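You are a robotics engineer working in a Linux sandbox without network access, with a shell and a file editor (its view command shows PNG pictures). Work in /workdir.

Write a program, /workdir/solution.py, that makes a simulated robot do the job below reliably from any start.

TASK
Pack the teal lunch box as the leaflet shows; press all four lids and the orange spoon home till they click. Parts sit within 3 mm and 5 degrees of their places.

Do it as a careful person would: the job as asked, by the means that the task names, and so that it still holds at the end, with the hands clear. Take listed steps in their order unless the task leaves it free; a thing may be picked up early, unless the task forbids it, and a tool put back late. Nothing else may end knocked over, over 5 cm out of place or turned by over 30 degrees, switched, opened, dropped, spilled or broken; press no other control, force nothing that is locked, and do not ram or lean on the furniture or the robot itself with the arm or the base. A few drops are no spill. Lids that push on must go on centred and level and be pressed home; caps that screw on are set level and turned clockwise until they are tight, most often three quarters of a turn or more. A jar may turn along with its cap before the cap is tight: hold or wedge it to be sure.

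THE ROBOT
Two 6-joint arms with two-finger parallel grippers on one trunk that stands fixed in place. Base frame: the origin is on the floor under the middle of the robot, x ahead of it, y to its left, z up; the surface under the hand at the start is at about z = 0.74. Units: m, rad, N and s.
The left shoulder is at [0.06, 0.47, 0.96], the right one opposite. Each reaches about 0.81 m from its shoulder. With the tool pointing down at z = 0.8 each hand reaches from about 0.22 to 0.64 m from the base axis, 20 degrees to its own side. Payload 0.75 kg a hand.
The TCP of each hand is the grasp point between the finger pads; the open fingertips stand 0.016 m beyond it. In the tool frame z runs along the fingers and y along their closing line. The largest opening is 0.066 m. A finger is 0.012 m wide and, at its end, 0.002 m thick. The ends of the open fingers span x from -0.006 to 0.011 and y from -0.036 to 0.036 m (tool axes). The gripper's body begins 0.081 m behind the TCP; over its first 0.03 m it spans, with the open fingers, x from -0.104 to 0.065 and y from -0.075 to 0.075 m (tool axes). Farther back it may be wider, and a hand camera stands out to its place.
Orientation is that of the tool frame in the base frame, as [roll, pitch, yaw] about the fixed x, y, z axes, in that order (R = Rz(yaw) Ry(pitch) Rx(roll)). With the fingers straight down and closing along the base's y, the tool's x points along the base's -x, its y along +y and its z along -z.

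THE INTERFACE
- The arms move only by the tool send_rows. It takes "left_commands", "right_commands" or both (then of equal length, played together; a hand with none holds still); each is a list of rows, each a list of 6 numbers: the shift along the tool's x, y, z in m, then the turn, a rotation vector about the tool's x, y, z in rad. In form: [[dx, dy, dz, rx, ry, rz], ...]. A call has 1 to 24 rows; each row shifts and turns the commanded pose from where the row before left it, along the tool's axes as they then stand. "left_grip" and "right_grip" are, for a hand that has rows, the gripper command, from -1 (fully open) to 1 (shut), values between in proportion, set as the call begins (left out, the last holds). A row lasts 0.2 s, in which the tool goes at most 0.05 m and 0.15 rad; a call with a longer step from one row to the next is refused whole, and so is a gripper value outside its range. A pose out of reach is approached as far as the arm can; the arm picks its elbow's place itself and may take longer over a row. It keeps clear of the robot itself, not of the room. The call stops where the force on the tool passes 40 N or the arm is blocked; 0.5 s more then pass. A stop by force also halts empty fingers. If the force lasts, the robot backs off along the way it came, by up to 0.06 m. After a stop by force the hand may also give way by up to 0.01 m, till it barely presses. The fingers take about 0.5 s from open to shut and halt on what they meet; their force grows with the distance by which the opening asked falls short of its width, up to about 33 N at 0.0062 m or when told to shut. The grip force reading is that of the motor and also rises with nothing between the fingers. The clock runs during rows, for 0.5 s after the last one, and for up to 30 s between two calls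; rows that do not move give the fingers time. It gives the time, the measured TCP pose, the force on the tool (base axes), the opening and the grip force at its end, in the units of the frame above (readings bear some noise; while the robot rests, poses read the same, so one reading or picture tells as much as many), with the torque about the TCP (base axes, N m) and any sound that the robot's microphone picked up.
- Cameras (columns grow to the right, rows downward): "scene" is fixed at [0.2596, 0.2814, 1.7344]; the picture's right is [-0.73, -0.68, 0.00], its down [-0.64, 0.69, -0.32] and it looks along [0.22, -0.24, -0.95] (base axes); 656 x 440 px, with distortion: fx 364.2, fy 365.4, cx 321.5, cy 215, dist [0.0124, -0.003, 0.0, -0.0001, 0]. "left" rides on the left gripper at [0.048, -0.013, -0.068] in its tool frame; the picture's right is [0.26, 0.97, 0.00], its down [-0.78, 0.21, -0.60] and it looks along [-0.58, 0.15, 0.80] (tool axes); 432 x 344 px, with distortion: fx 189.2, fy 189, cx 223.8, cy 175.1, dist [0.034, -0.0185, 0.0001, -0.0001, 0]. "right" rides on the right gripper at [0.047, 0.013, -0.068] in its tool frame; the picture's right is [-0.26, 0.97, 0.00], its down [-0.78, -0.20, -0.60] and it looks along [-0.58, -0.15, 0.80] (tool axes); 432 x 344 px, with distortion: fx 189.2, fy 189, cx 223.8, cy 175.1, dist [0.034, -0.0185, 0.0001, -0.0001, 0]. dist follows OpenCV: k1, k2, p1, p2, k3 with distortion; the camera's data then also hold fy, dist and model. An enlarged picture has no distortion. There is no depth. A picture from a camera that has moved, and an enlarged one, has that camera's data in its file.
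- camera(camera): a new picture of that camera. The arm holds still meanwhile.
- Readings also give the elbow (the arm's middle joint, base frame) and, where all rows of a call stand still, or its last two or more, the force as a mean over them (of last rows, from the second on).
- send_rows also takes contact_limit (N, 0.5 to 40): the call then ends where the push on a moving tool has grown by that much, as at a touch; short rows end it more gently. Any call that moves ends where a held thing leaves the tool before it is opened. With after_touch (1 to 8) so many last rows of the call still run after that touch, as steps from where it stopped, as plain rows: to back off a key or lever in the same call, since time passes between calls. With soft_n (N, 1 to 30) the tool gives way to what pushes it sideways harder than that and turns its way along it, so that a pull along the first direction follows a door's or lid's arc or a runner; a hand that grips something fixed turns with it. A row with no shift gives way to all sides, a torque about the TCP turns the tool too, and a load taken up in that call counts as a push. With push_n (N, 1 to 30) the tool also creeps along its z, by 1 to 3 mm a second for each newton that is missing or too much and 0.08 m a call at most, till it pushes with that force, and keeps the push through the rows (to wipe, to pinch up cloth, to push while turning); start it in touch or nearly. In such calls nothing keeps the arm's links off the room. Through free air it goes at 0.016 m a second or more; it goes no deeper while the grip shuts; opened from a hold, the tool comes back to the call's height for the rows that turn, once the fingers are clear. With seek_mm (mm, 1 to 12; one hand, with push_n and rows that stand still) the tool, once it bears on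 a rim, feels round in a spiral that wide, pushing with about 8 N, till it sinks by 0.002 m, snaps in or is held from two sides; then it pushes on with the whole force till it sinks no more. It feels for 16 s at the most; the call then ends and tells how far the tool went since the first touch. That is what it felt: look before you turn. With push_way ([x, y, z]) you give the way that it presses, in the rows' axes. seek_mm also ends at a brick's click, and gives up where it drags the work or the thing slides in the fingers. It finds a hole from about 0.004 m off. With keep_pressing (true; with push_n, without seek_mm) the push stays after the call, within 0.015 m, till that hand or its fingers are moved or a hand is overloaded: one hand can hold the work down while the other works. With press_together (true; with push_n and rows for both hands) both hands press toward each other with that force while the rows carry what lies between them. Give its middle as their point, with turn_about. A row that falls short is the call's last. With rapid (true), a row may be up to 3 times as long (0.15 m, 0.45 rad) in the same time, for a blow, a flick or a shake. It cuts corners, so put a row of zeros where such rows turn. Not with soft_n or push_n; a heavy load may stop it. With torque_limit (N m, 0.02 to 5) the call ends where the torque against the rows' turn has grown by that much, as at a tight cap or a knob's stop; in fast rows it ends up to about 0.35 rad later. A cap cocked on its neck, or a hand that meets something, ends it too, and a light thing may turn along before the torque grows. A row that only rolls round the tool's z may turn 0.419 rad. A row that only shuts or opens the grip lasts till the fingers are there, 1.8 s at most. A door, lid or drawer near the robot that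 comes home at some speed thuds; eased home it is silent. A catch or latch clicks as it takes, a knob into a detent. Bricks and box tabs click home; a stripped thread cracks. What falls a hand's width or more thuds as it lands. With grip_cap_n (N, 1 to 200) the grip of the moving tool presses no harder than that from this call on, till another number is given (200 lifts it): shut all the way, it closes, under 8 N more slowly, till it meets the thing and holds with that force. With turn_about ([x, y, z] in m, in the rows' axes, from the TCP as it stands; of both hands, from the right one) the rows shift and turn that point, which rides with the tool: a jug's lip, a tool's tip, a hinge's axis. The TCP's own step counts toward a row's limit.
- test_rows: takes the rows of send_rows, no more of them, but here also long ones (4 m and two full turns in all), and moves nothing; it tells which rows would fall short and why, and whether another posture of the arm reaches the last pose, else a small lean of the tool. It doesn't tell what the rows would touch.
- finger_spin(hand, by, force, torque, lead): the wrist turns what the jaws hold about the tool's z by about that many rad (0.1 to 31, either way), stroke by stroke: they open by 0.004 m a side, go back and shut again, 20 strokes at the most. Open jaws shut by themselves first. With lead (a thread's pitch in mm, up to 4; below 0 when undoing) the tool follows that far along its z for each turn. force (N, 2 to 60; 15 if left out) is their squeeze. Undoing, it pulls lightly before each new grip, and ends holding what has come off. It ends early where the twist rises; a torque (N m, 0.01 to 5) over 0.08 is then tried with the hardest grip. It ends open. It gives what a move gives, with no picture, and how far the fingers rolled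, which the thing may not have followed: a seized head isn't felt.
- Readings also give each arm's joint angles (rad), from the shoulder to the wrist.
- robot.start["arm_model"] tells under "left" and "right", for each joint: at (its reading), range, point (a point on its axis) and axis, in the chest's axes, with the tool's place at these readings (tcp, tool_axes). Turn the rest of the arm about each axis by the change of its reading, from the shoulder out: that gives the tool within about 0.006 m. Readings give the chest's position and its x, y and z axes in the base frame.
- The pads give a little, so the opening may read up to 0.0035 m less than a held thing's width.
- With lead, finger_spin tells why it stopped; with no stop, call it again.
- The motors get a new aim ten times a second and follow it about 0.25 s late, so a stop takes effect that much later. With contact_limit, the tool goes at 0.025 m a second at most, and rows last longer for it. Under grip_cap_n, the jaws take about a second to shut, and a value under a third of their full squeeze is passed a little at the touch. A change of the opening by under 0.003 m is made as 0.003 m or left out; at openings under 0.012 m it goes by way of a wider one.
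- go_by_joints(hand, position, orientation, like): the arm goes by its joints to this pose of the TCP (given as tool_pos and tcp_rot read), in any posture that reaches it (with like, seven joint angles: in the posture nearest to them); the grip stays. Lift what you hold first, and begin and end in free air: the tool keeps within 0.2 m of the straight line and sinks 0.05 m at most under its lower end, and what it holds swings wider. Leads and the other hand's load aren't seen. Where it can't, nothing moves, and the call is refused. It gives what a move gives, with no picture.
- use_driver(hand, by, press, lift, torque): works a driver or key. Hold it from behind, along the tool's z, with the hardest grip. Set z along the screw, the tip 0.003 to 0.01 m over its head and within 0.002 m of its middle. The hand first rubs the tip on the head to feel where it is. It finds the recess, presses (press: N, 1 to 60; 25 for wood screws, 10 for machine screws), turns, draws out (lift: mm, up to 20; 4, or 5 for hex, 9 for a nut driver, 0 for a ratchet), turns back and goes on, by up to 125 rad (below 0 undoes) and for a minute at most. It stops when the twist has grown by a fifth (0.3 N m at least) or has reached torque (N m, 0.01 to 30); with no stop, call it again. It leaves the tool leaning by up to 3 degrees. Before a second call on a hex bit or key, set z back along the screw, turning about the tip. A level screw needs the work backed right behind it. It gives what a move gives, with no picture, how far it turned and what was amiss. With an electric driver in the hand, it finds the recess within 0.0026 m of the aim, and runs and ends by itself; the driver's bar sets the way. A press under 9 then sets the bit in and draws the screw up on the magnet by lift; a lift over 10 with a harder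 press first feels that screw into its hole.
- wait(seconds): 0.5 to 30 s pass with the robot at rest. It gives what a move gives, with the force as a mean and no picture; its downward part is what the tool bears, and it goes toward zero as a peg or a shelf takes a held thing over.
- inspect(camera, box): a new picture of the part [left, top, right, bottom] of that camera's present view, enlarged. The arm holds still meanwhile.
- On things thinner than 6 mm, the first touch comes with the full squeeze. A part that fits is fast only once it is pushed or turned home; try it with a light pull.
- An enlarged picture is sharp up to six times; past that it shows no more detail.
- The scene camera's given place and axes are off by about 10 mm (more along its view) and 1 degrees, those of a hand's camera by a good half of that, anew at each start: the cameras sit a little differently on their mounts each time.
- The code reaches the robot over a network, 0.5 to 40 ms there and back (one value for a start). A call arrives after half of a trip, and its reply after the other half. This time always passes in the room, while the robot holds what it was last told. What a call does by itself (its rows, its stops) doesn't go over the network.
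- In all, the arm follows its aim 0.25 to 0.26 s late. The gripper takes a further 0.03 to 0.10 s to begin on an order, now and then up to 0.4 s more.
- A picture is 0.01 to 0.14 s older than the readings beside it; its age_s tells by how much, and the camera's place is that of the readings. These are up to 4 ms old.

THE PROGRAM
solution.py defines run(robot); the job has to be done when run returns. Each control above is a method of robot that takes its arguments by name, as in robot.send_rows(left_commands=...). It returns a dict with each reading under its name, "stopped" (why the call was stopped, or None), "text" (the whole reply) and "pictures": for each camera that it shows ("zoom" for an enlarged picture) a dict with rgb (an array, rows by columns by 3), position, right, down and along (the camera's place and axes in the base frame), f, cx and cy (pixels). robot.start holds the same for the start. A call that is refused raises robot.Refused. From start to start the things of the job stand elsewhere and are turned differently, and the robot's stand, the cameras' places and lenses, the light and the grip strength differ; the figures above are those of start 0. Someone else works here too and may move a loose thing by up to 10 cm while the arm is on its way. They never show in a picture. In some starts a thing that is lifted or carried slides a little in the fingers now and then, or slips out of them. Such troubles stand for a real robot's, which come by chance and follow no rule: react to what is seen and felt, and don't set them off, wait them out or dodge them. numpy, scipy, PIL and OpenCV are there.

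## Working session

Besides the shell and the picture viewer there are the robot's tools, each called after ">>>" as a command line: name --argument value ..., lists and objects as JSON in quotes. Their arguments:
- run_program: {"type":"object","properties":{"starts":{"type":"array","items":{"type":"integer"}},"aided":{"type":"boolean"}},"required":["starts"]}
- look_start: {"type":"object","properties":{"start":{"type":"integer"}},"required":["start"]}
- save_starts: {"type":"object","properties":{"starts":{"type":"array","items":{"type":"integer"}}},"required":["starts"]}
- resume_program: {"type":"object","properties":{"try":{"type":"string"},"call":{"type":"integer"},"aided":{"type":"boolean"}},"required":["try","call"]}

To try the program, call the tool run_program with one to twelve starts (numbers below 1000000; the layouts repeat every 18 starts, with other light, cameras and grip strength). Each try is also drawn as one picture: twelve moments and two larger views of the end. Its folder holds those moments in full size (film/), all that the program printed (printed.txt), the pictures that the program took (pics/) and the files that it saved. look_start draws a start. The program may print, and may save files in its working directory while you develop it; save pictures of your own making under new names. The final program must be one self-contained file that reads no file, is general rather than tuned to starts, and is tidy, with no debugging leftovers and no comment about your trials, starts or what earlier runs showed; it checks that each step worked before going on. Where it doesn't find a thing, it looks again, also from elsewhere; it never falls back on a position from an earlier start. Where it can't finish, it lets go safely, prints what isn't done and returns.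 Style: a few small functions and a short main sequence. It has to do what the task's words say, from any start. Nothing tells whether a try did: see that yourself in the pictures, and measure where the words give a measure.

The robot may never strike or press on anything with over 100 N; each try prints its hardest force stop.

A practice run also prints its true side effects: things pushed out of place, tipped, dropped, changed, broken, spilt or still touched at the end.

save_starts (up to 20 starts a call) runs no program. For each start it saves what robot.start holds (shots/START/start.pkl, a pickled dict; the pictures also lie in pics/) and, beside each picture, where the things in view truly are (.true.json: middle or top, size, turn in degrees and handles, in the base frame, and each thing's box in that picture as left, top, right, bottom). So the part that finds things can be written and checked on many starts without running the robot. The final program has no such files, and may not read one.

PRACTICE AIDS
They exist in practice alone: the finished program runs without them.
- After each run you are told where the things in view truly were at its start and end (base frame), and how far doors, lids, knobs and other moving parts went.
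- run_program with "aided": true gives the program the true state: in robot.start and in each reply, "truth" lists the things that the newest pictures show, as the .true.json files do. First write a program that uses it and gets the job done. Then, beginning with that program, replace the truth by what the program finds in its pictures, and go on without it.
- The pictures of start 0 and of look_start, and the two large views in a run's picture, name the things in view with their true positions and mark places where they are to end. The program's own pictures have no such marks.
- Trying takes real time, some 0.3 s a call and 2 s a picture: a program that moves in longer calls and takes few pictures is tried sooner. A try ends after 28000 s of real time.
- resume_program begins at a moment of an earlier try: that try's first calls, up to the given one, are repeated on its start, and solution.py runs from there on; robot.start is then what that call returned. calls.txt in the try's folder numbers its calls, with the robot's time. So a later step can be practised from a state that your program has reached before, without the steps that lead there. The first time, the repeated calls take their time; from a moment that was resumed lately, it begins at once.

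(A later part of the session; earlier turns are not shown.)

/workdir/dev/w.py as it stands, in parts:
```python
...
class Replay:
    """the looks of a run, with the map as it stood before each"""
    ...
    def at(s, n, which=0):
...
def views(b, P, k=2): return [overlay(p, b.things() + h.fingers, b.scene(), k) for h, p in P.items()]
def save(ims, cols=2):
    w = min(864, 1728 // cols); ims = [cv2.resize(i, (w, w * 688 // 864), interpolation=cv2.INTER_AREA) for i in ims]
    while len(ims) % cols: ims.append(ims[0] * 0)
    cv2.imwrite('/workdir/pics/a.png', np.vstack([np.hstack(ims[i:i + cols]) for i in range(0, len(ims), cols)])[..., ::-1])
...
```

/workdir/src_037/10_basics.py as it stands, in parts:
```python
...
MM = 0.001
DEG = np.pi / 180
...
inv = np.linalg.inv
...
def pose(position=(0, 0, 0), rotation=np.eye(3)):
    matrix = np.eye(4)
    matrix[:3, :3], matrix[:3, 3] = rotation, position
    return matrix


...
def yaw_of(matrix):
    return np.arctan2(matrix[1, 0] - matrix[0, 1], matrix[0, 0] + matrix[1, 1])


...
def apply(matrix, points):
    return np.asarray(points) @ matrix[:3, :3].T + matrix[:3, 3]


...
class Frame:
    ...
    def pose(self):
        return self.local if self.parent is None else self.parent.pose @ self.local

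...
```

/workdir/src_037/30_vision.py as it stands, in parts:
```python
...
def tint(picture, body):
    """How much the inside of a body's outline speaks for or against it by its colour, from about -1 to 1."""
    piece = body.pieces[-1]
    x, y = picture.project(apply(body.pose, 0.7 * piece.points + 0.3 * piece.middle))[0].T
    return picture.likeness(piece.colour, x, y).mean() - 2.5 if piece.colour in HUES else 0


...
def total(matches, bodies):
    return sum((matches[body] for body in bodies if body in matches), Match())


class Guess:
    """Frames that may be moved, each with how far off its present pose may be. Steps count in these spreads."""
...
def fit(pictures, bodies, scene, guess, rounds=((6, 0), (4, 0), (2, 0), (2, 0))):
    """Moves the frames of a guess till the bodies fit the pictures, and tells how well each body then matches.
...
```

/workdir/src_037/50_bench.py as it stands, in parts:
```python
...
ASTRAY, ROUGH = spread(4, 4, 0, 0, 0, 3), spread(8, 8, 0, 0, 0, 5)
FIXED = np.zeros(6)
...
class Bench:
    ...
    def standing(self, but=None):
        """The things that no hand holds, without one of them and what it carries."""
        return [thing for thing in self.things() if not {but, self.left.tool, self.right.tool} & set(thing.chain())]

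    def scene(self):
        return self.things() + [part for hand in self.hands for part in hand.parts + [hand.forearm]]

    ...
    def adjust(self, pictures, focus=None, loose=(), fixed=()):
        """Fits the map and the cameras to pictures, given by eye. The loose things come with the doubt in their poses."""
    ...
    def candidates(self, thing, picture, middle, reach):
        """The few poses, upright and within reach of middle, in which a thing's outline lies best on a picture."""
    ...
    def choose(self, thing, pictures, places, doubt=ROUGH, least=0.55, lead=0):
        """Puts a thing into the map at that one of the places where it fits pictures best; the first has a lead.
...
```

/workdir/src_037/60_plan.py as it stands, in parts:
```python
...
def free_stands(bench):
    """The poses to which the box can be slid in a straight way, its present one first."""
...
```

View /workdir/runs/038_start127/film.png

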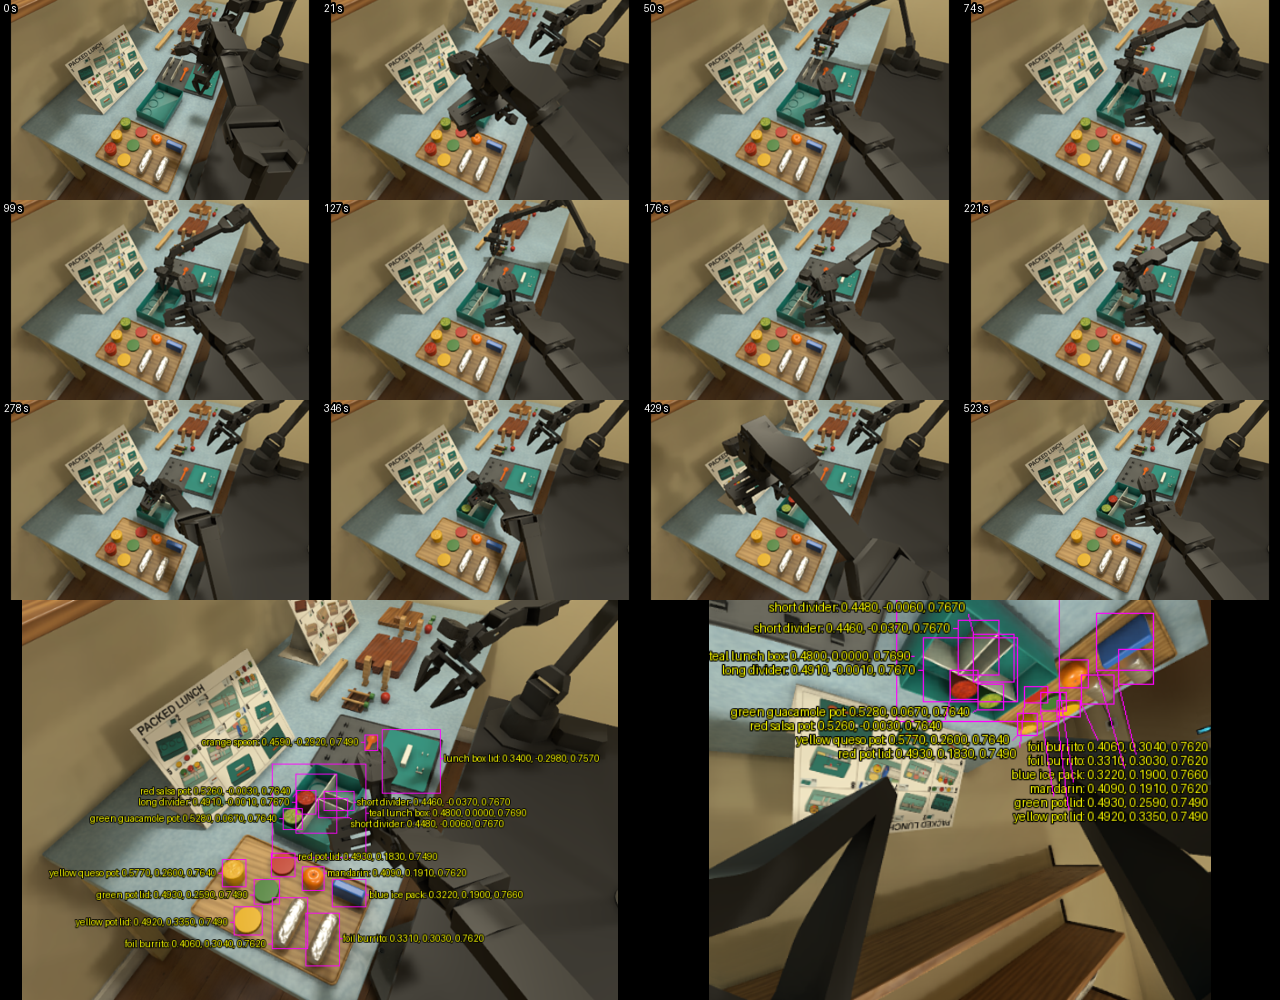

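```bash
cd /workdir; ./p <<'EOF'
from w import *
R = Replay('038_start127')
print([x[0] for x in R.S][:30])
for n in (25, 222):
    n = max(x[0] for x in R.S if x[0] <= n+1)
    b, jobs, P, focus, loose = R.at(n, -1)
    st = free_stands(b); print(n, len(st))
    B = b.box.pose
    for t in b.standing(but=b.box):
        p = apply(inv(B) @ t.pose, t.points)/MM
        print(t.name, p.min(0).round(1), p.max(0).round(1))
    print(B[:3,3], yaw_of(B)/DEG)
    for s in st[:20]: print((s[:2,3]-B[:2,3])/MM, (yaw_of(s)-yaw_of(B))/DEG)
EOF
sed -n '/def tray_shape/,$p' src/20_shapes.py
```

```text
[8, 8, 9, 9, 12, 16, 19, 20, 20, 24, 24, 24, 25, 26, 30, 33, 41, 45, 48, 59, 66, 70, 74, 82, 88, 93, 102, 109, 114, 117]
26 1
lunch box lid [ 180.6 -220.7    4. ] [425.5 -38.9  31. ]
long divider [178.3  21.5   3.3] [398.7  47.   50.8]
short divider [299.4  91.6   0.1] [385.4 101.5  46.1]
short divider [178.8  78.8  -0. ] [264.   97.1  46.1]
green guacamole pot [-216.3   66.6    4. ] [-166.3  116.6   44. ]
red salsa pot [-356.8   48.2    4. ] [-306.8   98.2   44. ]
yellow queso pot [-290.5   66.     4. ] [-240.6  115.9   44. ]
green pot lid [-292.1  -24.7    4. ] [-235.2   32.2   15. ]
red pot lid [-215.6  -21.2    4. ] [-158.8   35.6   15. ]
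yellow pot lid [-368.1  -28.5    4. ] [-311.1   28.5   15. ]
foil burrito [-354.6 -179.9    3.8] [-249.  -140.9   40.2]
foil burrito [-357.  -105.3    3.8] [-251.4  -65.    40.2]
blue ice pack [-198.2 -201.2    4. ] [-175.5 -128.7   49. ]
mandarin [-216.1 -103.1    4. ] [-166.2  -53.2   41. ]
orange spoon [225.6 -22.7   4. ] [359.3  10.   13.8]
board [-384.9 -217.7    0. ] [-141.1  136.4   11. ]
surroundings [-595.7 -455.2    0. ] [169.6 378.7 240. ]
tray [  79.6 -241.     0. ] [448.3  59.8  11. ]
surroundings [-178.2 -463.6    0. ] [695.9 381.9 240. ]
[ 0.47 -0.01  0.74] -93.96435921419355
[0. 0.] 0.0
223 1
lunch box lid [ 185.3 -219.1    4. ] [430.3 -37.   31. ]
yellow queso pot [-289.2   62.8    4. ] [-239.3  112.7   44. ]
green pot lid [-289.5  -25.     4. ] [-232.7   31.9   15. ]
red pot lid [-212.8  -21.3    4. ] [-155.9   35.6   15. ]
yellow pot lid [-365.1  -28.8    4. ] [-308.1   28.2   15. ]
foil burrito [-351.7 -180.1    3.8] [-246.  -141.1   40.2]
foil burrito [-354.1 -105.5    3.8] [-248.5  -65.2   40.2]
blue ice pack [-195.3 -201.3    4. ] [-172.5 -128.7   49. ]
mandarin [-213.2 -103.1    4. ] [-163.3  -53.2   41. ]
orange spoon [230.3 -20.8   4. ] [363.8  12.7  13.8]
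board [-382.2 -217.9    0. ] [-138.1  136.4   11. ]
surroundings [-593.2 -455.6    0. ] [172.8 378.9 240. ]
tray [  83.9 -240.7    0. ] [453.4  61.3  11. ]
surroundings [-174.9 -464.     0. ] [701.7 384.1 240. ]
[ 0.47 -0.01  0.74] -94.10173279684355
[0. 0.] 0.0
def tray_shape(width, colour):
    rims = [block((side * width / 2, side * (width / 2 - 6)), (-168, 168), (0, 11)) for side in (1, -1)]
    rims += [block((4 - width / 2, width / 2 - 4), (side * 172, side * 166), (0, 11)) for side in (1, -1)]
    side, floor = slab(width, 344, 14, (1, 0), (9, 0)), slab(width, 344, 14, (0, 0), (4, 0))
    return [Piece(side, colour, solid=False), Piece(floor), *map(Space, rims)]


def surroundings_shape(width, inward):
    """Around a tray whose y leads away from the robot: the table's edge, the leaflet behind it, and others' things beside it."""
    along = (-inward * (width / 2 + 200), inward * (width / 2 + 300))
    blocks = [block(along, (-400, -205), (0, 3)), block((along[0], -inward * (width / 2 + 40)), (-172, 210), (0, 60))]
    return [Space(corners) for corners in blocks + [block(along, (207 + 20 * k, 400), (0, 60 + 60 * k)) for k in range(4)]]


def finger_section(side, behind):
    """The corners of a finger so far behind its tip, in the tool's axes and with the fingers shut."""
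    return block((-1.04 - 0.34 * behind, 8.6 + 0.206 * behind),
                 (side * (0.1 + 0.088 * behind), side * (1.6 + 0.43 * behind)), [16 - behind])


def finger_shape(side):
    return [Piece(finger_section(side, 0) + finger_section(side, 34), "dark"),
            Piece(block((-15, 18), (side * 1, side * 19), [-16]) + block((-33, 30), (side * 2, side * 28), (-34, -66)))]


def forearm_shape():
    return [Piece(block((-45, 45), (-45, 45), (-40, 340)))]


def palm_shape():
    return [Piece(block((-104, 65), (-75, 75), (-130, -81))), Piece(block((-45, 45), (-45, 45), (-260, -130)))]
```

```bash
cd /workdir; sed -n 1,60p runs/038_start127/log.txt | cut -c1-250; ./p <<'EOF'
from w import *
R = Replay('038_start127')
ims=[]
for n,k in ((19,-1),(20,-1),(24,0),(24,-1)):
    b, jobs, P, focus, loose = R.at(n, k)
    ims += views(b,P)
save(ims[:4])
EOF
```

```text
[3 0 2] seek   
[5 5 6]   swoop travel l [-0.45 -0.57  7.32 -1.56 -0.91 -0.17]
[7 10 10]   swoop travel r [-1.06  0.42  8.76  1.62 -0.83  0.02]
[8 10 12]   look s [0. 0. 0. 0. 0. 0.] 
[8 10 13]   look s [-0.25  0.51  1.27 -0.05 -0.02 -0.01] tealunbox:0.79/82
[8 10 13]   seek -> True cpu 1.6
[8 10 13] seek   
[9 10 15]   look s [-0.02  0.01 -0.09  0.    0.   -0.01] tealunbox:0.85/36
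[9 10 16]   look s [-0.11  0.18  0.16  0.01  0.01 -0.01] tealunbox:0.82/36 boa:0.70/97
[9 10 17]   seek -> True cpu 1.3
[9 10 17] seek    
[11 16 20]   swoop travel l [ 0.63  0.51  1.27 -0.29 -0.54  0.18]
[12 16 21]   look l [-9.41 -4.56 -0.73  2.25 -2.02 -3.92] tealunbox:0.91/147
[13 17 22]   grip l 65.9 -> 66.0 0.1
[15 22 27]   swoop travel l [-0.51 -0.96  0.12  0.01  0.22 -0.19]
[16 22 27]   look l [ 6.32  1.39  4.07 -0.34  1.68 -0.32] tealunbox:0.88/48 boa:0.77/86
[16 22 30]   seek -> True cpu 2.4
[16 22 30] seek   
[18 28 36]   swoop travel l [ 0.19  0.85 -0.33 -0.18 -0.19  0.23]
[19 28 37]   look l [ 0.27 -1.03 -0.42  0.08  0.   -0.08] tealunbox:0.89/159
[20 28 38]   look s [ 0.08 -0.16  0.62 -0.02 -0.01  0.  ] tealunbox:0.89/75
[20 28 40]   look s [-0.05  0.07 -0.25 -0.   -0.01 -0.01] tealunbox:0.89/75 tra:0.82/57
[20 28 40]   seek -> True cpu 1.5
[20 28 40] seek    
[21 31 42]   grip r 65.9 -> 66.0 0.1
[23 35 46]   swoop travel r [-0.81 -0.55 -0.16  0.33  0.02  0.05]
[24 35 47]   look r [-23.59  -0.09  14.67   0.26   0.14   0.78] tealunbox:0.85/56 greguapot:0.67/11 tra:0.62/76
[24 35 62]   look r [ 0.27  0.11 -0.5   0.16 -0.1  -0.06] tealunbox:0.85/56 lunboxlid:0.94/155 greguapot:0.53/11 tra:0.56/75
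[24 35 63]   look r [ 0.1  -0.   -0.66  0.04 -0.01 -0.03] tealunbox:0.83/56 lunboxlid:0.96/155 londiv:0.60/47 greguapot:0.53/11 oraspo:0.87/34 tra:0.62/61
[24 35 64]   seek -> True cpu 6.3
[25 35 71]   look l [-0.41  0.16 -0.13  0.03  0.04 -0.16] tealunbox:0.89/169 londiv:0.77/39 shodiv:0.47/30 shodiv:0.41/42 oraspo:0.69/12 tra:0.00/10
[26 35 75]   look r [-0.43 -0.16 -0.14 -0.08 -0.27  0.05] tealunbox:0.71/94 lunboxlid:0.76/13 londiv:0.75/12 greguapot:0.64/24 tra:0.00/12
[26 35 75] choose_stand 
[26 35 78]   choose_stand -> (array([466.85, -10.88]), -94, None) cpu 1.6
[26 35 78] fetch long divider
[26 35 78] choose_grip long divider
[26 35 78]   choose_grip -> ('[65.    0.   31.95] [-24.   0. 180.]', '[-24.   0. 180.]') cpu 0.1
[27 45 81]   grip r 65.9 -> 66.0 0.1
[29 50 86]   swoop travel r [-2.09 -0.09 -1.39  0.05  0.14 -0.21]
[30 50 90]   look r [ -0.71 -11.85 -11.91   0.29  -1.55  -1.24] tealunbox:0.54/63 lunboxlid:0.73/41 londiv:0.86/61 shodiv:0.73/59 shodiv:0.42/36 oraspo:0.76/45
[32 56 94]   swoop 2 [-0.94 -0.17  0.4   0.13 -1.04 -0.73] dq [  6.14 -11.54   4.05]
[33 56 98]   look r [-0.07 -0.11 -0.14  0.03 -0.1   0.07] tealunbox:0.52/65 lunboxlid:0.74/39 londiv:0.82/69 shodiv:0.62/62 shodiv:0.36/38 oraspo:0.71/47
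[34 58 100]   grip r 20.0 -> 20.0 0.1
[35 59 101]   lower True [ 1.07  0.03  0.06  0.03 -0.19 -0.69]
[36 60 102]   grip r 0.0 -> 1.8 33.0
[37 62 106] deliver long divider
[37 62 106] choose_seat long divider
[37 62 106]   choose_seat -> (0, np.float64(0.0)) cpu 0.0
[39 68 112]   swoop travel r [-1.48  0.16 -2.72 -0.2  -0.05  0.46]
[41 68 116]   look l [-0.05  0.2   0.47 -0.07 -0.01 -0.02] r [ 7.66  4.19  5.06 -0.32 -0.65  0.27] tealunbox:0.79/174 lunboxlid:0.60/11 londiv:0.78/132 shodiv:0.39/37 shodiv:0.37/34 oraspo:0.83/19 boa:0.74/15 tra:0.00/24 fin:0.61/19
[41 68 116]     in hand [-41.88   0.32  73.84] [179.87  24.45  -0.17]  in box [-8.66 18.71 92.54  0.67  1.07  0.83] true [-7.62 17.74 85.  ] yaw 1 tilt [1] map-true [-0.58 -1.3   1.61]
[41 68 116] choose_seat long divider
[41 68 116]   choose_seat -> (0, np.float64(0.0)) cpu 0.0
[43 74 123]   swoop 2 [ 0.1  -1.18 -0.61  0.26 -0.94 -0.5 ] dq [ -6.11 -12.44   4.17]
[45 74 126]   look l [0.   0.09 0.13 0.01 0.   0.01] r [ 0.14 -0.12 -0.44  0.19  0.3  -0.13] tealunbox:0.78/191 londiv:0.87/135 shodiv:0.26/38 shodiv:0.33/17 oraspo:0.78/14 tra:0.09/31 fin:0.62/20 fin:0.73/11
[45 74 127]     in hand [-41.61   0.24  74.41] [179.95  24.68  -0.17]  in box [ 3.44 13.01 66.21  0.67 -1.73 -0.62] true [ 2.61 11.1  60.  ] yaw -1 tilt [1] map-true [ 0.11 -0.35  0.28]
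[46 78 132]   swoop 1 [-0.47 -0.52 -0.24  0.19 -0.48 -0.41] dq [-3.22 -3.36  4.52]
[48 78 135]   look l [-0.06  0.13  0.18 -0.02  0.01  0.02] r [ 0.11 -0.02 -0.14  0.04  0.03 -0.06] tealunbox:0.75/204 londiv:0.84/136 shodiv:0.33/38 shodiv:0.29/13 oraspo:0.78/14 tra:0.06/32 fin:0.62/20 fin:0.73/11
[48 78 136]     in hand [-41.4    0.12  74.68] [179.97  24.84  -0.1 ]  in box [ 2.83 12.51 64.66  0.41 -1.89 -0.57] true [ 1.65 10.06 58.  ] yaw -1 tilt [1] map-true [0.4  0.29 0.73]
[50 82 140]   lower True [ 0.87 -1.45 -0.59 -0.24 -0.03 -0.53]
```

View /workdir/pics/a.png

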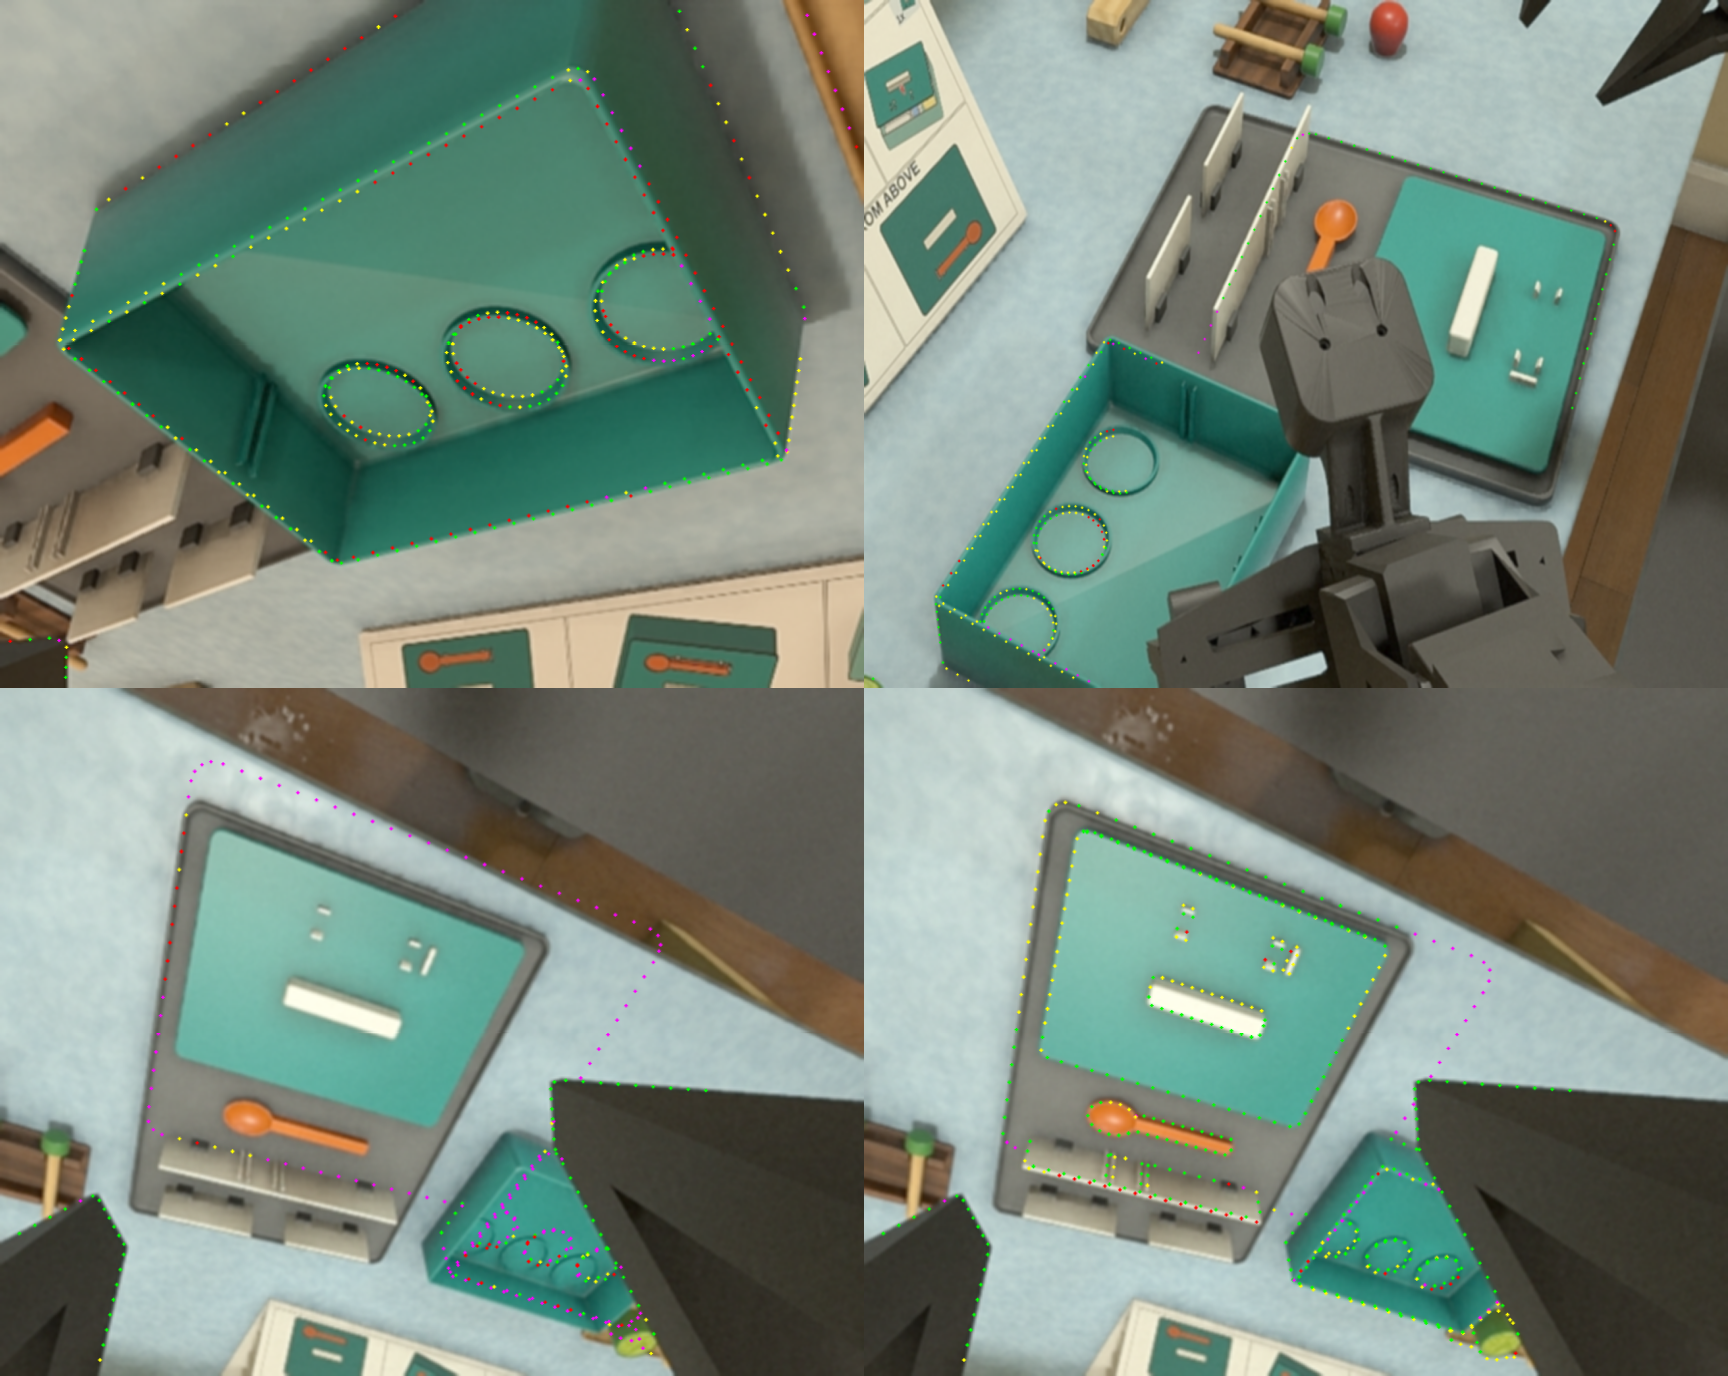

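```bash
cd /workdir; cat src/30_vision.py | sed -n 1,287p
```

```text
# ---------------------------------------------------------------- fitting shapes to pictures

HUES = {  # each colour's range, as a stretch in the plane of warmth and greenness
    "green": (0.2 + 0.55j, 0.95 + 0.68j), "red": (0.85 - 0.28j, 2.1 - 0.4j), "yellow": (1.35 + 0.45j, 2.6 + 0.95j),
    "orange": (1.35 + 0.14j, 2.6 + 0.3j), "wood": (0.6 + 0.08j, 1.1 + 0.15j), "foil": (0.02j, 0.3 + 0.05j),
}
FOIL_GRAIN = 2 * MM  # how ragged the edge of crumpled foil looks
DETAILS = "any", "lit"  # the colours of faint edges, which are looked for only once the rest fits
CHANCE = np.random.default_rng(0)

Outline = namedtuple("Outline", "body piece points normals grain")


def likeness(rgb, colour):
    """A measure that is higher by one or more on a thing of this colour than beside it."""
    red, green, blue = np.moveaxis(np.log(rgb + 8), -1, 0)
    if colour in ("bright", "lit"):
        return 8 * green
    if colour == "dark":
        return -3 * np.maximum(red, np.maximum(green, blue))
    if colour == "teal":
        return 4.5 * np.minimum(green - red, 0.6)
    if colour == "blue":
        return 5 * np.minimum(blue - green, 0.4)
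    if colour == "cream":
        return 2.5 * red + 5 * np.minimum(red - blue, 0.45)
    start, end = HUES[colour]
    hue = red - blue + 1j * (green - (red + blue) / 2) - start
    return -2 * np.log(np.abs(hue - (hue / (end - start)).real.clip(0, 1) * (end - start)) + 0.15)


class Picture:
    """An undistorted picture and the frame of the camera that took it."""

    def __init__(self, data, camera):
        self.rgb = cv2.GaussianBlur(data["rgb"].astype(np.float32), (0, 0), 0.7)
        self.f, self.centre, self.camera = data["f"], np.array([data["cx"], data["cy"]]), camera
        self.size = np.array(self.rgb.shape[1::-1])
        self.maps = {}

    def project(self, points):
        local = apply(inv(self.camera.pose), points)
        depth = np.maximum(local[..., 2], 5 * MM)
        return local[..., :2] / depth[..., None] * self.f + self.centre, depth

    def contains(self, pixels):
        return ((pixels > 3) & (pixels < self.size - 4)).all(-1)

    def likeness(self, colour, x, y):
        if colour not in self.maps:
            self.maps[colour] = likeness(self.rgb, colour).astype(np.float32).ravel()
        column, row = (np.clip(value + 0.5, 0, size - 1).astype(np.int32) for value, size in zip((x, y), self.size))
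        return self.maps[colour].take(row * self.size[0] + column)


def outline(picture, body, piece, spacing):
    """Points along a piece's outline, in the body's frame, with their outward normals in the picture."""
    place = body.pose
    points = piece.cut(apply(inv(picture.camera.pose) @ place, piece.points)[:, 2] - 25 * MM)
    if len(points) < 3:
        return Outline(body, piece, points[:0], points[:0, :2], 1)
    pixels, depth = picture.project(apply(place, points))
    first = piece.corners(pixels)
    second = np.roll(first, -1)
    steps = pixels[second] - pixels[first]
    lengths = norm(steps, axis=1).clip(1e-9, 3000)
    lengths *= np.sqrt(50 / lengths).clip(0.5, 1)  # a long edge tells little more than a short one
    ends = np.cumsum(lengths)
    along = np.arange(spacing / 2, ends[-1], spacing)
    side = np.searchsorted(ends, along)
    a, b, share = first[side], second[side], 1 - (ends[side] - along) / lengths[side]
    share = (share * depth[a] / (share * depth[a] + (1 - share) * depth[b]))[:, None]
    normals = steps[side][:, ::-1] * (1, -1) / norm(steps[side], axis=1)[:, None]
    grain = max(1, FOIL_GRAIN * picture.f / depth.mean()) if piece.colour == "foil" else 1
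    samples = (1 - share) * points[a] + share * points[b]
    keep = samples[:, 2] > piece.floor
    if piece.colour in ("bright", "lit"):  # a top is brighter than its wall where that is in sight, and elsewhere may be lit
        rays, ways = samples - apply(inv(place), picture.camera.pose[:3, 3]), points[b] - points[a]
        keep = (np.cross(ways, rays)[:, 2] < -0.1 * norm(ways, axis=1) * norm(rays, axis=1)) == (piece.colour == "bright")
    return Outline(body, piece, samples[keep], normals[keep], grain)


def trace(picture, bodies, scene, fine=False, spacing=5, crop=True):
    """The outlines of bodies, as far as the scene leaves them in sight."""
    lines = [outline(picture, body, piece, spacing) for body in bodies for piece in body.pieces
             if piece.colour and (fine or piece.colour not in DETAILS)]
    world = np.vstack([np.zeros((0, 3))] + [apply(line.body.pose, line.points) for line in lines])
    seen = picture.contains(picture.project(world)[0]) | (not crop)
    owners = np.array([id(line.body) for line in lines for _ in line.points])
    for body in scene:
        back = inv(body.pose)
        eye, local = apply(back, picture.camera.pose[:3, 3]), apply(back, world)
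        for piece in body.pieces:
            if piece.planes is not None:
                seen[seen] = ~piece.hides(eye, local[seen], owners[seen] != id(body))
    keeps = np.split(seen, np.cumsum([len(line.points) for line in lines]))
    return [line._replace(points=line.points[keep], normals=line.normals[keep]) for line, keep in zip(lines, keeps) if keep.any()]


def tint(picture, body):
    """How much the inside of a body's outline speaks for or against it by its colour, from about -1 to 1."""
    piece = body.pieces[-1]
    x, y = picture.project(apply(body.pose, 0.7 * piece.points + 0.3 * piece.middle))[0].T
    return picture.likeness(piece.colour, x, y).mean() - 2.5 if piece.colour in HUES else 0


def contrast(picture, lines, shifts, margin, count):
    """For each shift of the lines, the share of about count of their points that lie within margin of a fitting edge."""
    back = inv(picture.camera.pose)
    every = max(1, sum(len(line.points) for line in lines) // count)
    total, used, first = np.zeros(len(shifts)), 0, 0
    for line in lines:
        points, normals = line.points[first::every], line.normals[first::every].astype(np.float32)
        first = (first - len(line.points)) % every
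        local = apply(back @ line.body.pose, points).astype(np.float32)
        x, y, z = (a[:, None] + b for a, b in zip((shifts @ back[:3, :3].T).astype(np.float32).T, local.T))
        scale = np.float32(picture.f) / np.maximum(z, 0.02)
        x, y = x * scale + np.float32(picture.centre[0]), y * scale + np.float32(picture.centre[1])
        dx, dy = normals.T * np.float32(margin * line.grain)
        inside, outside = (picture.likeness(line.piece.colour, x + k * dx, y + k * dy) for k in (-1, 1))
        total, used = total + np.clip(inside - outside, -0.3, 1).sum(1), used + len(points)
    return total / max(used, 1)


def best_shifts(sights, shifts, margin, usual=np.inf):
    """The shifts that lay lines best on pictures, with their scores, best first. A sight is a picture, lines and a sign."""
    def score(width, count):
        sizes = [np.sqrt(sum(len(line.points) for line in lines)) for _, lines, _ in sights]
        shares = sum(size * contrast(picture, lines, sign * shifts, width, count + 2 * len(lines))
                     for size, (picture, lines, sign) in zip(sizes, sights))
        return shares / max(sum(sizes), 1) - 0.03 * (norm(shifts, axis=1) / usual) ** 2
    shifts = shifts[np.argsort(-score(margin, 12))[:60 + len(shifts) // 30]]
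    scores = (score(margin, 130) + 0.3 * score(margin / 2, 130)) / 1.3
    order = np.argsort(-scores)
    return shifts[order], scores[order]


def find_edges(picture, line, reach):
    """For each point of a line, how many pixels outside it the three likeliest edges lie, and how clear they are (0 to 1)."""
    pixels, normals = picture.project(apply(line.body.pose, line.points))[0], line.normals * line.grain
    steps = np.arange(-reach - 3.5, reach + 3.6, 0.5)
    ray = pixels[:, None] + steps[:, None] * normals[:, None]
    profile = sum(cv2.remap(picture.rgb, (ray + aside * normals[:, None, ::-1] * (1, -1)).astype(np.float32), None,
                            cv2.INTER_LINEAR, borderMode=cv2.BORDER_REPLICATE) for aside in (-1.5, 0, 1.5)) / 3
    slope = norm(profile[:, 8:-4] - profile[:, 4:-8], axis=2) / (profile[:, 6:-6].max(2) + 40)
    fall = np.ones_like(slope)
    if line.piece.colour != "any":
        like = likeness(profile, line.piece.colour)
        fall = np.clip(like[:, 2:-10] - like[:, 10:-2], 0, 1)
        if line.piece.colour == "foil":
            slope = np.maximum(like[:, 4:-8] - like[:, 8:-4], 0) / 6
    low, top, high, fall = slope[:, :-2], slope[:, 1:-1], slope[:, 2:], fall[:, 1:-1]
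    clarity = np.minimum(top / 0.1, 1) * np.clip(2 * fall - 0.3, 0, 1)
    clarity *= (top >= low) & (top > high) & (clarity > 0.3)
    shifts = steps[7:-7] + 0.25 * np.clip((high - low) / np.maximum(2 * top - low - high, 1e-6), -1, 1)
    best = np.argsort(-clarity * np.sqrt(top) * np.exp(-0.5 * (steps[7:-7] / reach) ** 2))[:, :3]
    return np.take_along_axis(shifts, best, 1), np.take_along_axis(clarity, best, 1)


def sensitivity(picture, line):
    """By how many pixels a line's points move outward as they shift and turn about the origin."""
    world, normals = apply(line.body.pose, line.points), line.normals / line.grain
    pixels, depth = picture.project(world)
    slope = np.c_[normals * picture.f, -((pixels - picture.centre) * normals).sum(1)] / depth[:, None]
    slope = slope @ picture.camera.pose[:3, :3].T
    return np.c_[slope, np.cross(world, slope)]


def lever(frame):
    """The shift and turn about the origin that a small step of a frame amounts to."""
    axes = frame.parent.pose[:3, :3] if frame.parent else np.eye(3)
    return np.block([[axes, np.cross(frame.pose[:3, 3], axes, axis=0)], [np.zeros((3, 3)), axes]])


@dataclass
class Match:
    """How an outline agrees with pictures: the hits among the count of its main points, and the same with its details."""
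    hits: int = 0
    count: int = 0
    all_hits: int = 0
    all_count: int = 0

    def __add__(self, other):
        return Match(*np.add(astuple(self), astuple(other)))

    @property
    def share(self):
        return max(self.hits / (self.count + 4), 0.9 * self.all_hits / (self.all_count + 4))

    @property
    def merit(self):
        return 1.5 * self.all_hits - 0.5 * self.all_count


def total(matches, bodies):
    return sum((matches[body] for body in bodies if body in matches), Match())


class Guess:
    """Frames that may be moved, each with how far off its present pose may be. Steps count in these spreads."""

    def __init__(self, spreads):
        self.frames, self.spreads = list(spreads), np.array(list(spreads.values()))
        self.poses = self.present()

    def offsets(self):
        steps = [offset(first, frame.local) for first, frame in zip(self.poses, self.frames)]
        return (steps / np.maximum(self.spreads, 1e-9) * (self.spreads > 0)).ravel()

    def slopes(self, sights):
        """By how many pixels the points of lines in pictures move outward with each step."""
        levers = [lever(frame) * spreads for frame, spreads in zip(self.frames, self.spreads)]
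        return np.vstack([sensitivity(picture, line) @ np.hstack([
            ((frame in line.body.chain()) - (frame in picture.camera.chain())) * matrix
            for frame, matrix in zip(self.frames, levers)]) for picture, line in sights])

    def move(self, steps):
        for frame, step in zip(self.frames, steps.reshape(-1, 6) * self.spreads):
            frame.local = moved(frame.local, step)

    def present(self):
        return [frame.local for frame in self.frames]

    def restore(self, poses):
        for frame, local in zip(self.frames, poses):
            frame.local = local

    def undo(self):
        self.restore(self.poses)


def surprise(offsets):
    """How many points on edges it takes to make such offsets believable. Large ones do happen, as when a thing slips."""
    return 8 * np.log1p(offsets ** 2 / 4).sum(-1)


def settle(slopes, edges, clarity, offsets, trials, scales):
    """Draws each trial step toward the edges that are near it. Gives the best one, and its stiffness."""
    for scale in scales:
        misses = edges - (trials @ slopes.T)[..., None]
        weights = clarity / (1 + (misses / scale) ** 2) ** 2 / max(1, scale) ** 2
        weights *= weights == weights.max(-1, keepdims=True)
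        springs = 1.5 / (1 + (offsets + trials) ** 2 / 4)
        stiffness = (slopes.T * weights.sum(-1)[:, None]) @ slopes + springs[:, None] * np.eye(len(offsets))
        pull = (weights * misses).sum(-1) @ slopes - springs * (offsets + trials)
        trials = trials + np.linalg.solve(stiffness, pull[..., None])[..., 0]
    gains = (clarity / (1 + (edges - (trials @ slopes.T)[..., None]) ** 2)).max(-1).sum(-1)
    best = (gains - surprise(offsets + trials)).argmax()
    return trials[best], stiffness[best]


def search(slopes, edges, clarity, offsets, scales, leaps):
    """The step that lays most points on edges. In a leap, points that lie on none are tried on those around them."""
    step, stiffness = settle(slopes, edges, clarity, offsets, np.zeros((1, len(offsets))), scales)
    for _ in range(leaps):
        misses = edges - (slopes @ step)[:, None]
        ways = np.linalg.solve(stiffness, slopes.T).T
        play = (ways * slopes).sum(1, keepdims=True) + 0.001
        odds = np.cumsum(clarity * np.sqrt(play.clip(max=4)) * ((np.abs(misses) < 1.3) * clarity == 0).all(1, keepdims=True))
        rows, which = np.unravel_index(np.searchsorted(odds, odds[-1] * CHANCE.random(24)), edges.shape)
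        ways = ways[rows] / play[rows] * misses[rows, which, None]
        step, stiffness = settle(slopes, edges, clarity, offsets, step + np.vstack([0 * step, ways]), (3, 2, 1.4, 1))
    return step


def fit(pictures, bodies, scene, guess, rounds=((6, 0), (4, 0), (2, 0), (2, 0))):
    """Moves the frames of a guess till the bodies fit the pictures, and tells how well each body then matches.

    Each round has a reach in pixels and a number of leaps.
    """
    matches = {body: Match() for body in bodies}
    for reach, leaps in rounds:
        sights = [(picture, line) for picture in pictures for line in trace(picture, bodies, scene, fine=reach <= 10)]
        if not sights:
            return matches
        edges, clarity = map(np.vstack, zip(*(find_edges(*sight, reach) for sight in sights)))
        slopes, offsets = guess.slopes(sights), guess.offsets()
        step, used = -offsets, slopes.any(0)
        step[used] = search(slopes[:, used], edges, clarity, offsets[used], min(reach, 8) * np.array([0.6, 0.4, 0.3]), leaps)
        guess.move(step)
    hits = ((np.abs(edges - (slopes @ step)[:, None]) < 1.3) & (clarity > 0)).any(1)
    for (_, line), good in zip(sights, np.split(hits, np.cumsum([len(line.points) for _, line in sights]))):
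        main = line.piece.colour not in DETAILS
        matches[line.body] += Match(main * good.sum(), main * len(good), good.sum(), len(good))
    return matches
```

```bash
cd /workdir; ./p <<'EOF'
from w import *
R = Replay('038_start127')
b, jobs, P, focus, loose = R.at(20, 0)
tray = b.kit[-1]; print(tray.name, tray.found)
b.adjust(P)
pic, = P.values()
mid = b.box.pose[:3,3]-(0.04,0.28,0)
C = b.candidates(tray, pic, mid, 0.12)
for c in C:
    tray.found=False
    n = b.choose(tray, P, [c], ROUGH, 0)
    m = total(fit(P.values(), [tray], b.scene(), Guess({tray: FIXED})), [tray])
    print(c[:2,3], yaw_of(c)/DEG, tray.clarity, m, m.merit, tint(pic, tray))
EOF
for d in runs/03[4678]_*; do grep -m3 -E "look [rl] .*(tra|boa):" $d/log.txt >/dev/null; awk '/look s/ && /boa:/ && !a {a=1; match($0,/boa:[0-9.\/]+/); s=s" S"substr($0,RSTART,RLENGTH)} /look l/ && a==1 && /boa:0.[1-9].\/[0-9][0-9]/ && ++k==2 {match($0,/boa:[0-9.\/]+/); s=s" L"substr($0,RSTART,RLENGTH)} /look s/ && /tra:/ && !b {b=1; match($0,/tra:[0-9.\/]+/); s=s" S"substr($0,RSTART,RLENGTH)} /look r/ && b==1 && /tra:/ {b=2; match($0,/tra:[0-9.\/]+/); s=s" R"substr($0,RSTART,RLENGTH)} END {print FILENAME, s}' $d/log.txt; done
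```

```text
tray False
[ 0.36 -0.27] 1.993114045076668 0.819672131147541 Match(hits=np.int64(50), count=np.int64(57), all_hits=np.int64(50), all_count=np.int64(57)) 46.5 0
[ 0.39 -0.3 ] 91.68324607352675 0.6301369863013698 Match(hits=np.int64(45), count=np.int64(69), all_hits=np.int64(45), all_count=np.int64(69)) 33.0 0
[ 0.41 -0.3 ] 91.68324607352675 0.7123287671232876 Match(hits=np.int64(52), count=np.int64(69), all_hits=np.int64(52), all_count=np.int64(69)) 43.5 0
[ 0.38 -0.3 ] 90.6866890509884 0.5526315789473685 Match(hits=np.int64(42), count=np.int64(72), all_hits=np.int64(42), all_count=np.int64(72)) 27.0 0
runs/034_start54/log.txt  Sboa:0.88/60 Lboa:0.75/12 Stra:0.72/89 Rtra:0.88/89
runs/034_start55/log.txt  Sboa:0.79/72 Stra:0.84/77 Rtra:0.93/88 Lboa:0.48/17
runs/034_start56/log.txt  Sboa:0.93/65 Lboa:0.79/20 Stra:0.72/81 Rtra:0.92/88
runs/034_start57/log.txt  Sboa:0.65/97 Stra:0.93/71 Rtra:0.93/88 Lboa:0.67/32
runs/034_start58/log.txt  Sboa:0.57/110 Lboa:0.73/18 Stra:0.86/38 Rtra:0.90/87
runs/034_start59/log.txt  Sboa:0.75/56 Lboa:0.76/13 Stra:0.91/74 Rtra:0.91/91
runs/034_start61/log.txt  Sboa:0.83/99 Lboa:0.71/10 Stra:0.90/74 Rtra:0.87/89
runs/034_start62/log.txt  Sboa:0.78/73 Stra:0.77/71 Rtra:0.93/86 Lboa:0.57/26
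runs/034_start64/log.txt  Sboa:0.89/93 Stra:0.94/64 Rtra:0.89/91 Lboa:0.72/21
runs/034_start67/log.txt  Sboa:0.86/61 Stra:0.83/73 Rtra:0.94/89 Lboa:0.50/16
runs/034_start70/log.txt  Sboa:0.88/85 Lboa:0.65/64 Stra:0.72/70 Rtra:0.92/87
runs/034_start71/log.txt  Sboa:0.92/59 Lboa:0.73/11 Stra:0.88/85 Rtra:0.94/85
runs/036_start73/log.txt  Sboa:0.88/91 Lboa:0.78/14 Stra:0.94/59 Rtra:0.88/88
runs/036_start88/log.txt  Sboa:0.72/103 Lboa:0.71/13 Stra:0.88/60 Rtra:0.93/84
runs/037_start100/log.txt  Sboa:0.82/96 Stra:0.89/70 Rtra:0.94/89 Lboa:0.85/29
runs/037_start102/log.txt  Sboa:0.77/92 Stra:0.91/66 Rtra:0.96/88 Lboa:0.71/10
runs/037_start103/log.txt  Sboa:0.79/94 Stra:0.93/71 Rtra:0.94/89 Lboa:0.50/12
runs/037_start105/log.txt  Sboa:0.74/88 Stra:0.94/60 Rtra:0.95/87 Lboa:0.12/29
runs/037_start90/log.txt  Sboa:0.90/59 Lboa:0.80/16 Stra:0.82/87 Rtra:0.93/90
runs/037_start92/log.txt  Sboa:0.77/98 Lboa:0.80/16 Stra:0.95/75 Rtra:0.93/88
runs/037_start93/log.txt  Sboa:0.80/101 Stra:0.93/69 Rtra:0.93/87 Lboa:0.50/32
runs/037_start94/log.txt  Sboa:0.74/81 Lboa:0.76/21 Stra:0.64/68 Rtra:0.93/86
runs/037_start95/log.txt  Sboa:0.64/90 Lboa:0.80/16 Stra:0.92/58 Rtra:0.92/89
runs/037_start97/log.txt  Sboa:0.78/103 Stra:0.88/85 Rtra:0.92/92 Lboa:0.57/26
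runs/037_start98/log.txt  Sboa:0.71/81 Stra:0.95/77 Rtra:0.94/82 Lboa:0.60/26
runs/037_start99/log.txt  Sboa:0.83/90 Lboa:0.77/18 Stra:0.94/66 Rtra:0.92/89
runs/038_start124/log.txt  Sboa:0.72/101 Lboa:0.82/18 Stra:0.95/69 Rtra:0.93/85
runs/038_start125/log.txt  Sboa:0.93/71 Stra:0.77/78 Rtra:0.93/87 Lboa:0.56/21
runs/038_start126/log.txt  Sboa:0.71/72 Lboa:0.76/13 Stra:0.69/81 Rtra:0.90/93
runs/038_start127/log.txt  Sboa:0.70/97 Stra:0.82/57 Rtra:0.62/76 Lboa:0.74/15
runs/038_start128/log.txt  Sboa:0.80/97 Lboa:0.83/20 Stra:0.87/74 Rtra:0.92/85
runs/038_start129/log.txt  Sboa:0.83/72 Stra:0.74/81 Rtra:0.92/88 Lboa:0.71/30
runs/038_start130/log.txt  Sboa:0.67/75 Lboa:0.74/23 Stra:0.86/65 Rtra:0.91/87
runs/038_start131/log.txt  Sboa:0.92/57 Lboa:0.68/15 Stra:0.79/67 Rtra:0.90/93
runs/038_start132/log.txt  Sboa:0.81/53 Lboa:0.71/10 Stra:0.92/73 Rtra:0.92/89
runs/038_start133/log.txt  Sboa:0.82/104 Stra:0.84/73 Rtra:0.88/88 Lboa:0.19/27
runs/038_start134/log.txt  Sboa:0.72/86 Stra:0.90/59 Rtra:0.93/83 Lboa:0.72/25
runs/038_start135/log.txt  Sboa:0.73/99 Lboa:0.83/19 Stra:0.94/59 Rtra:0.96/88
```

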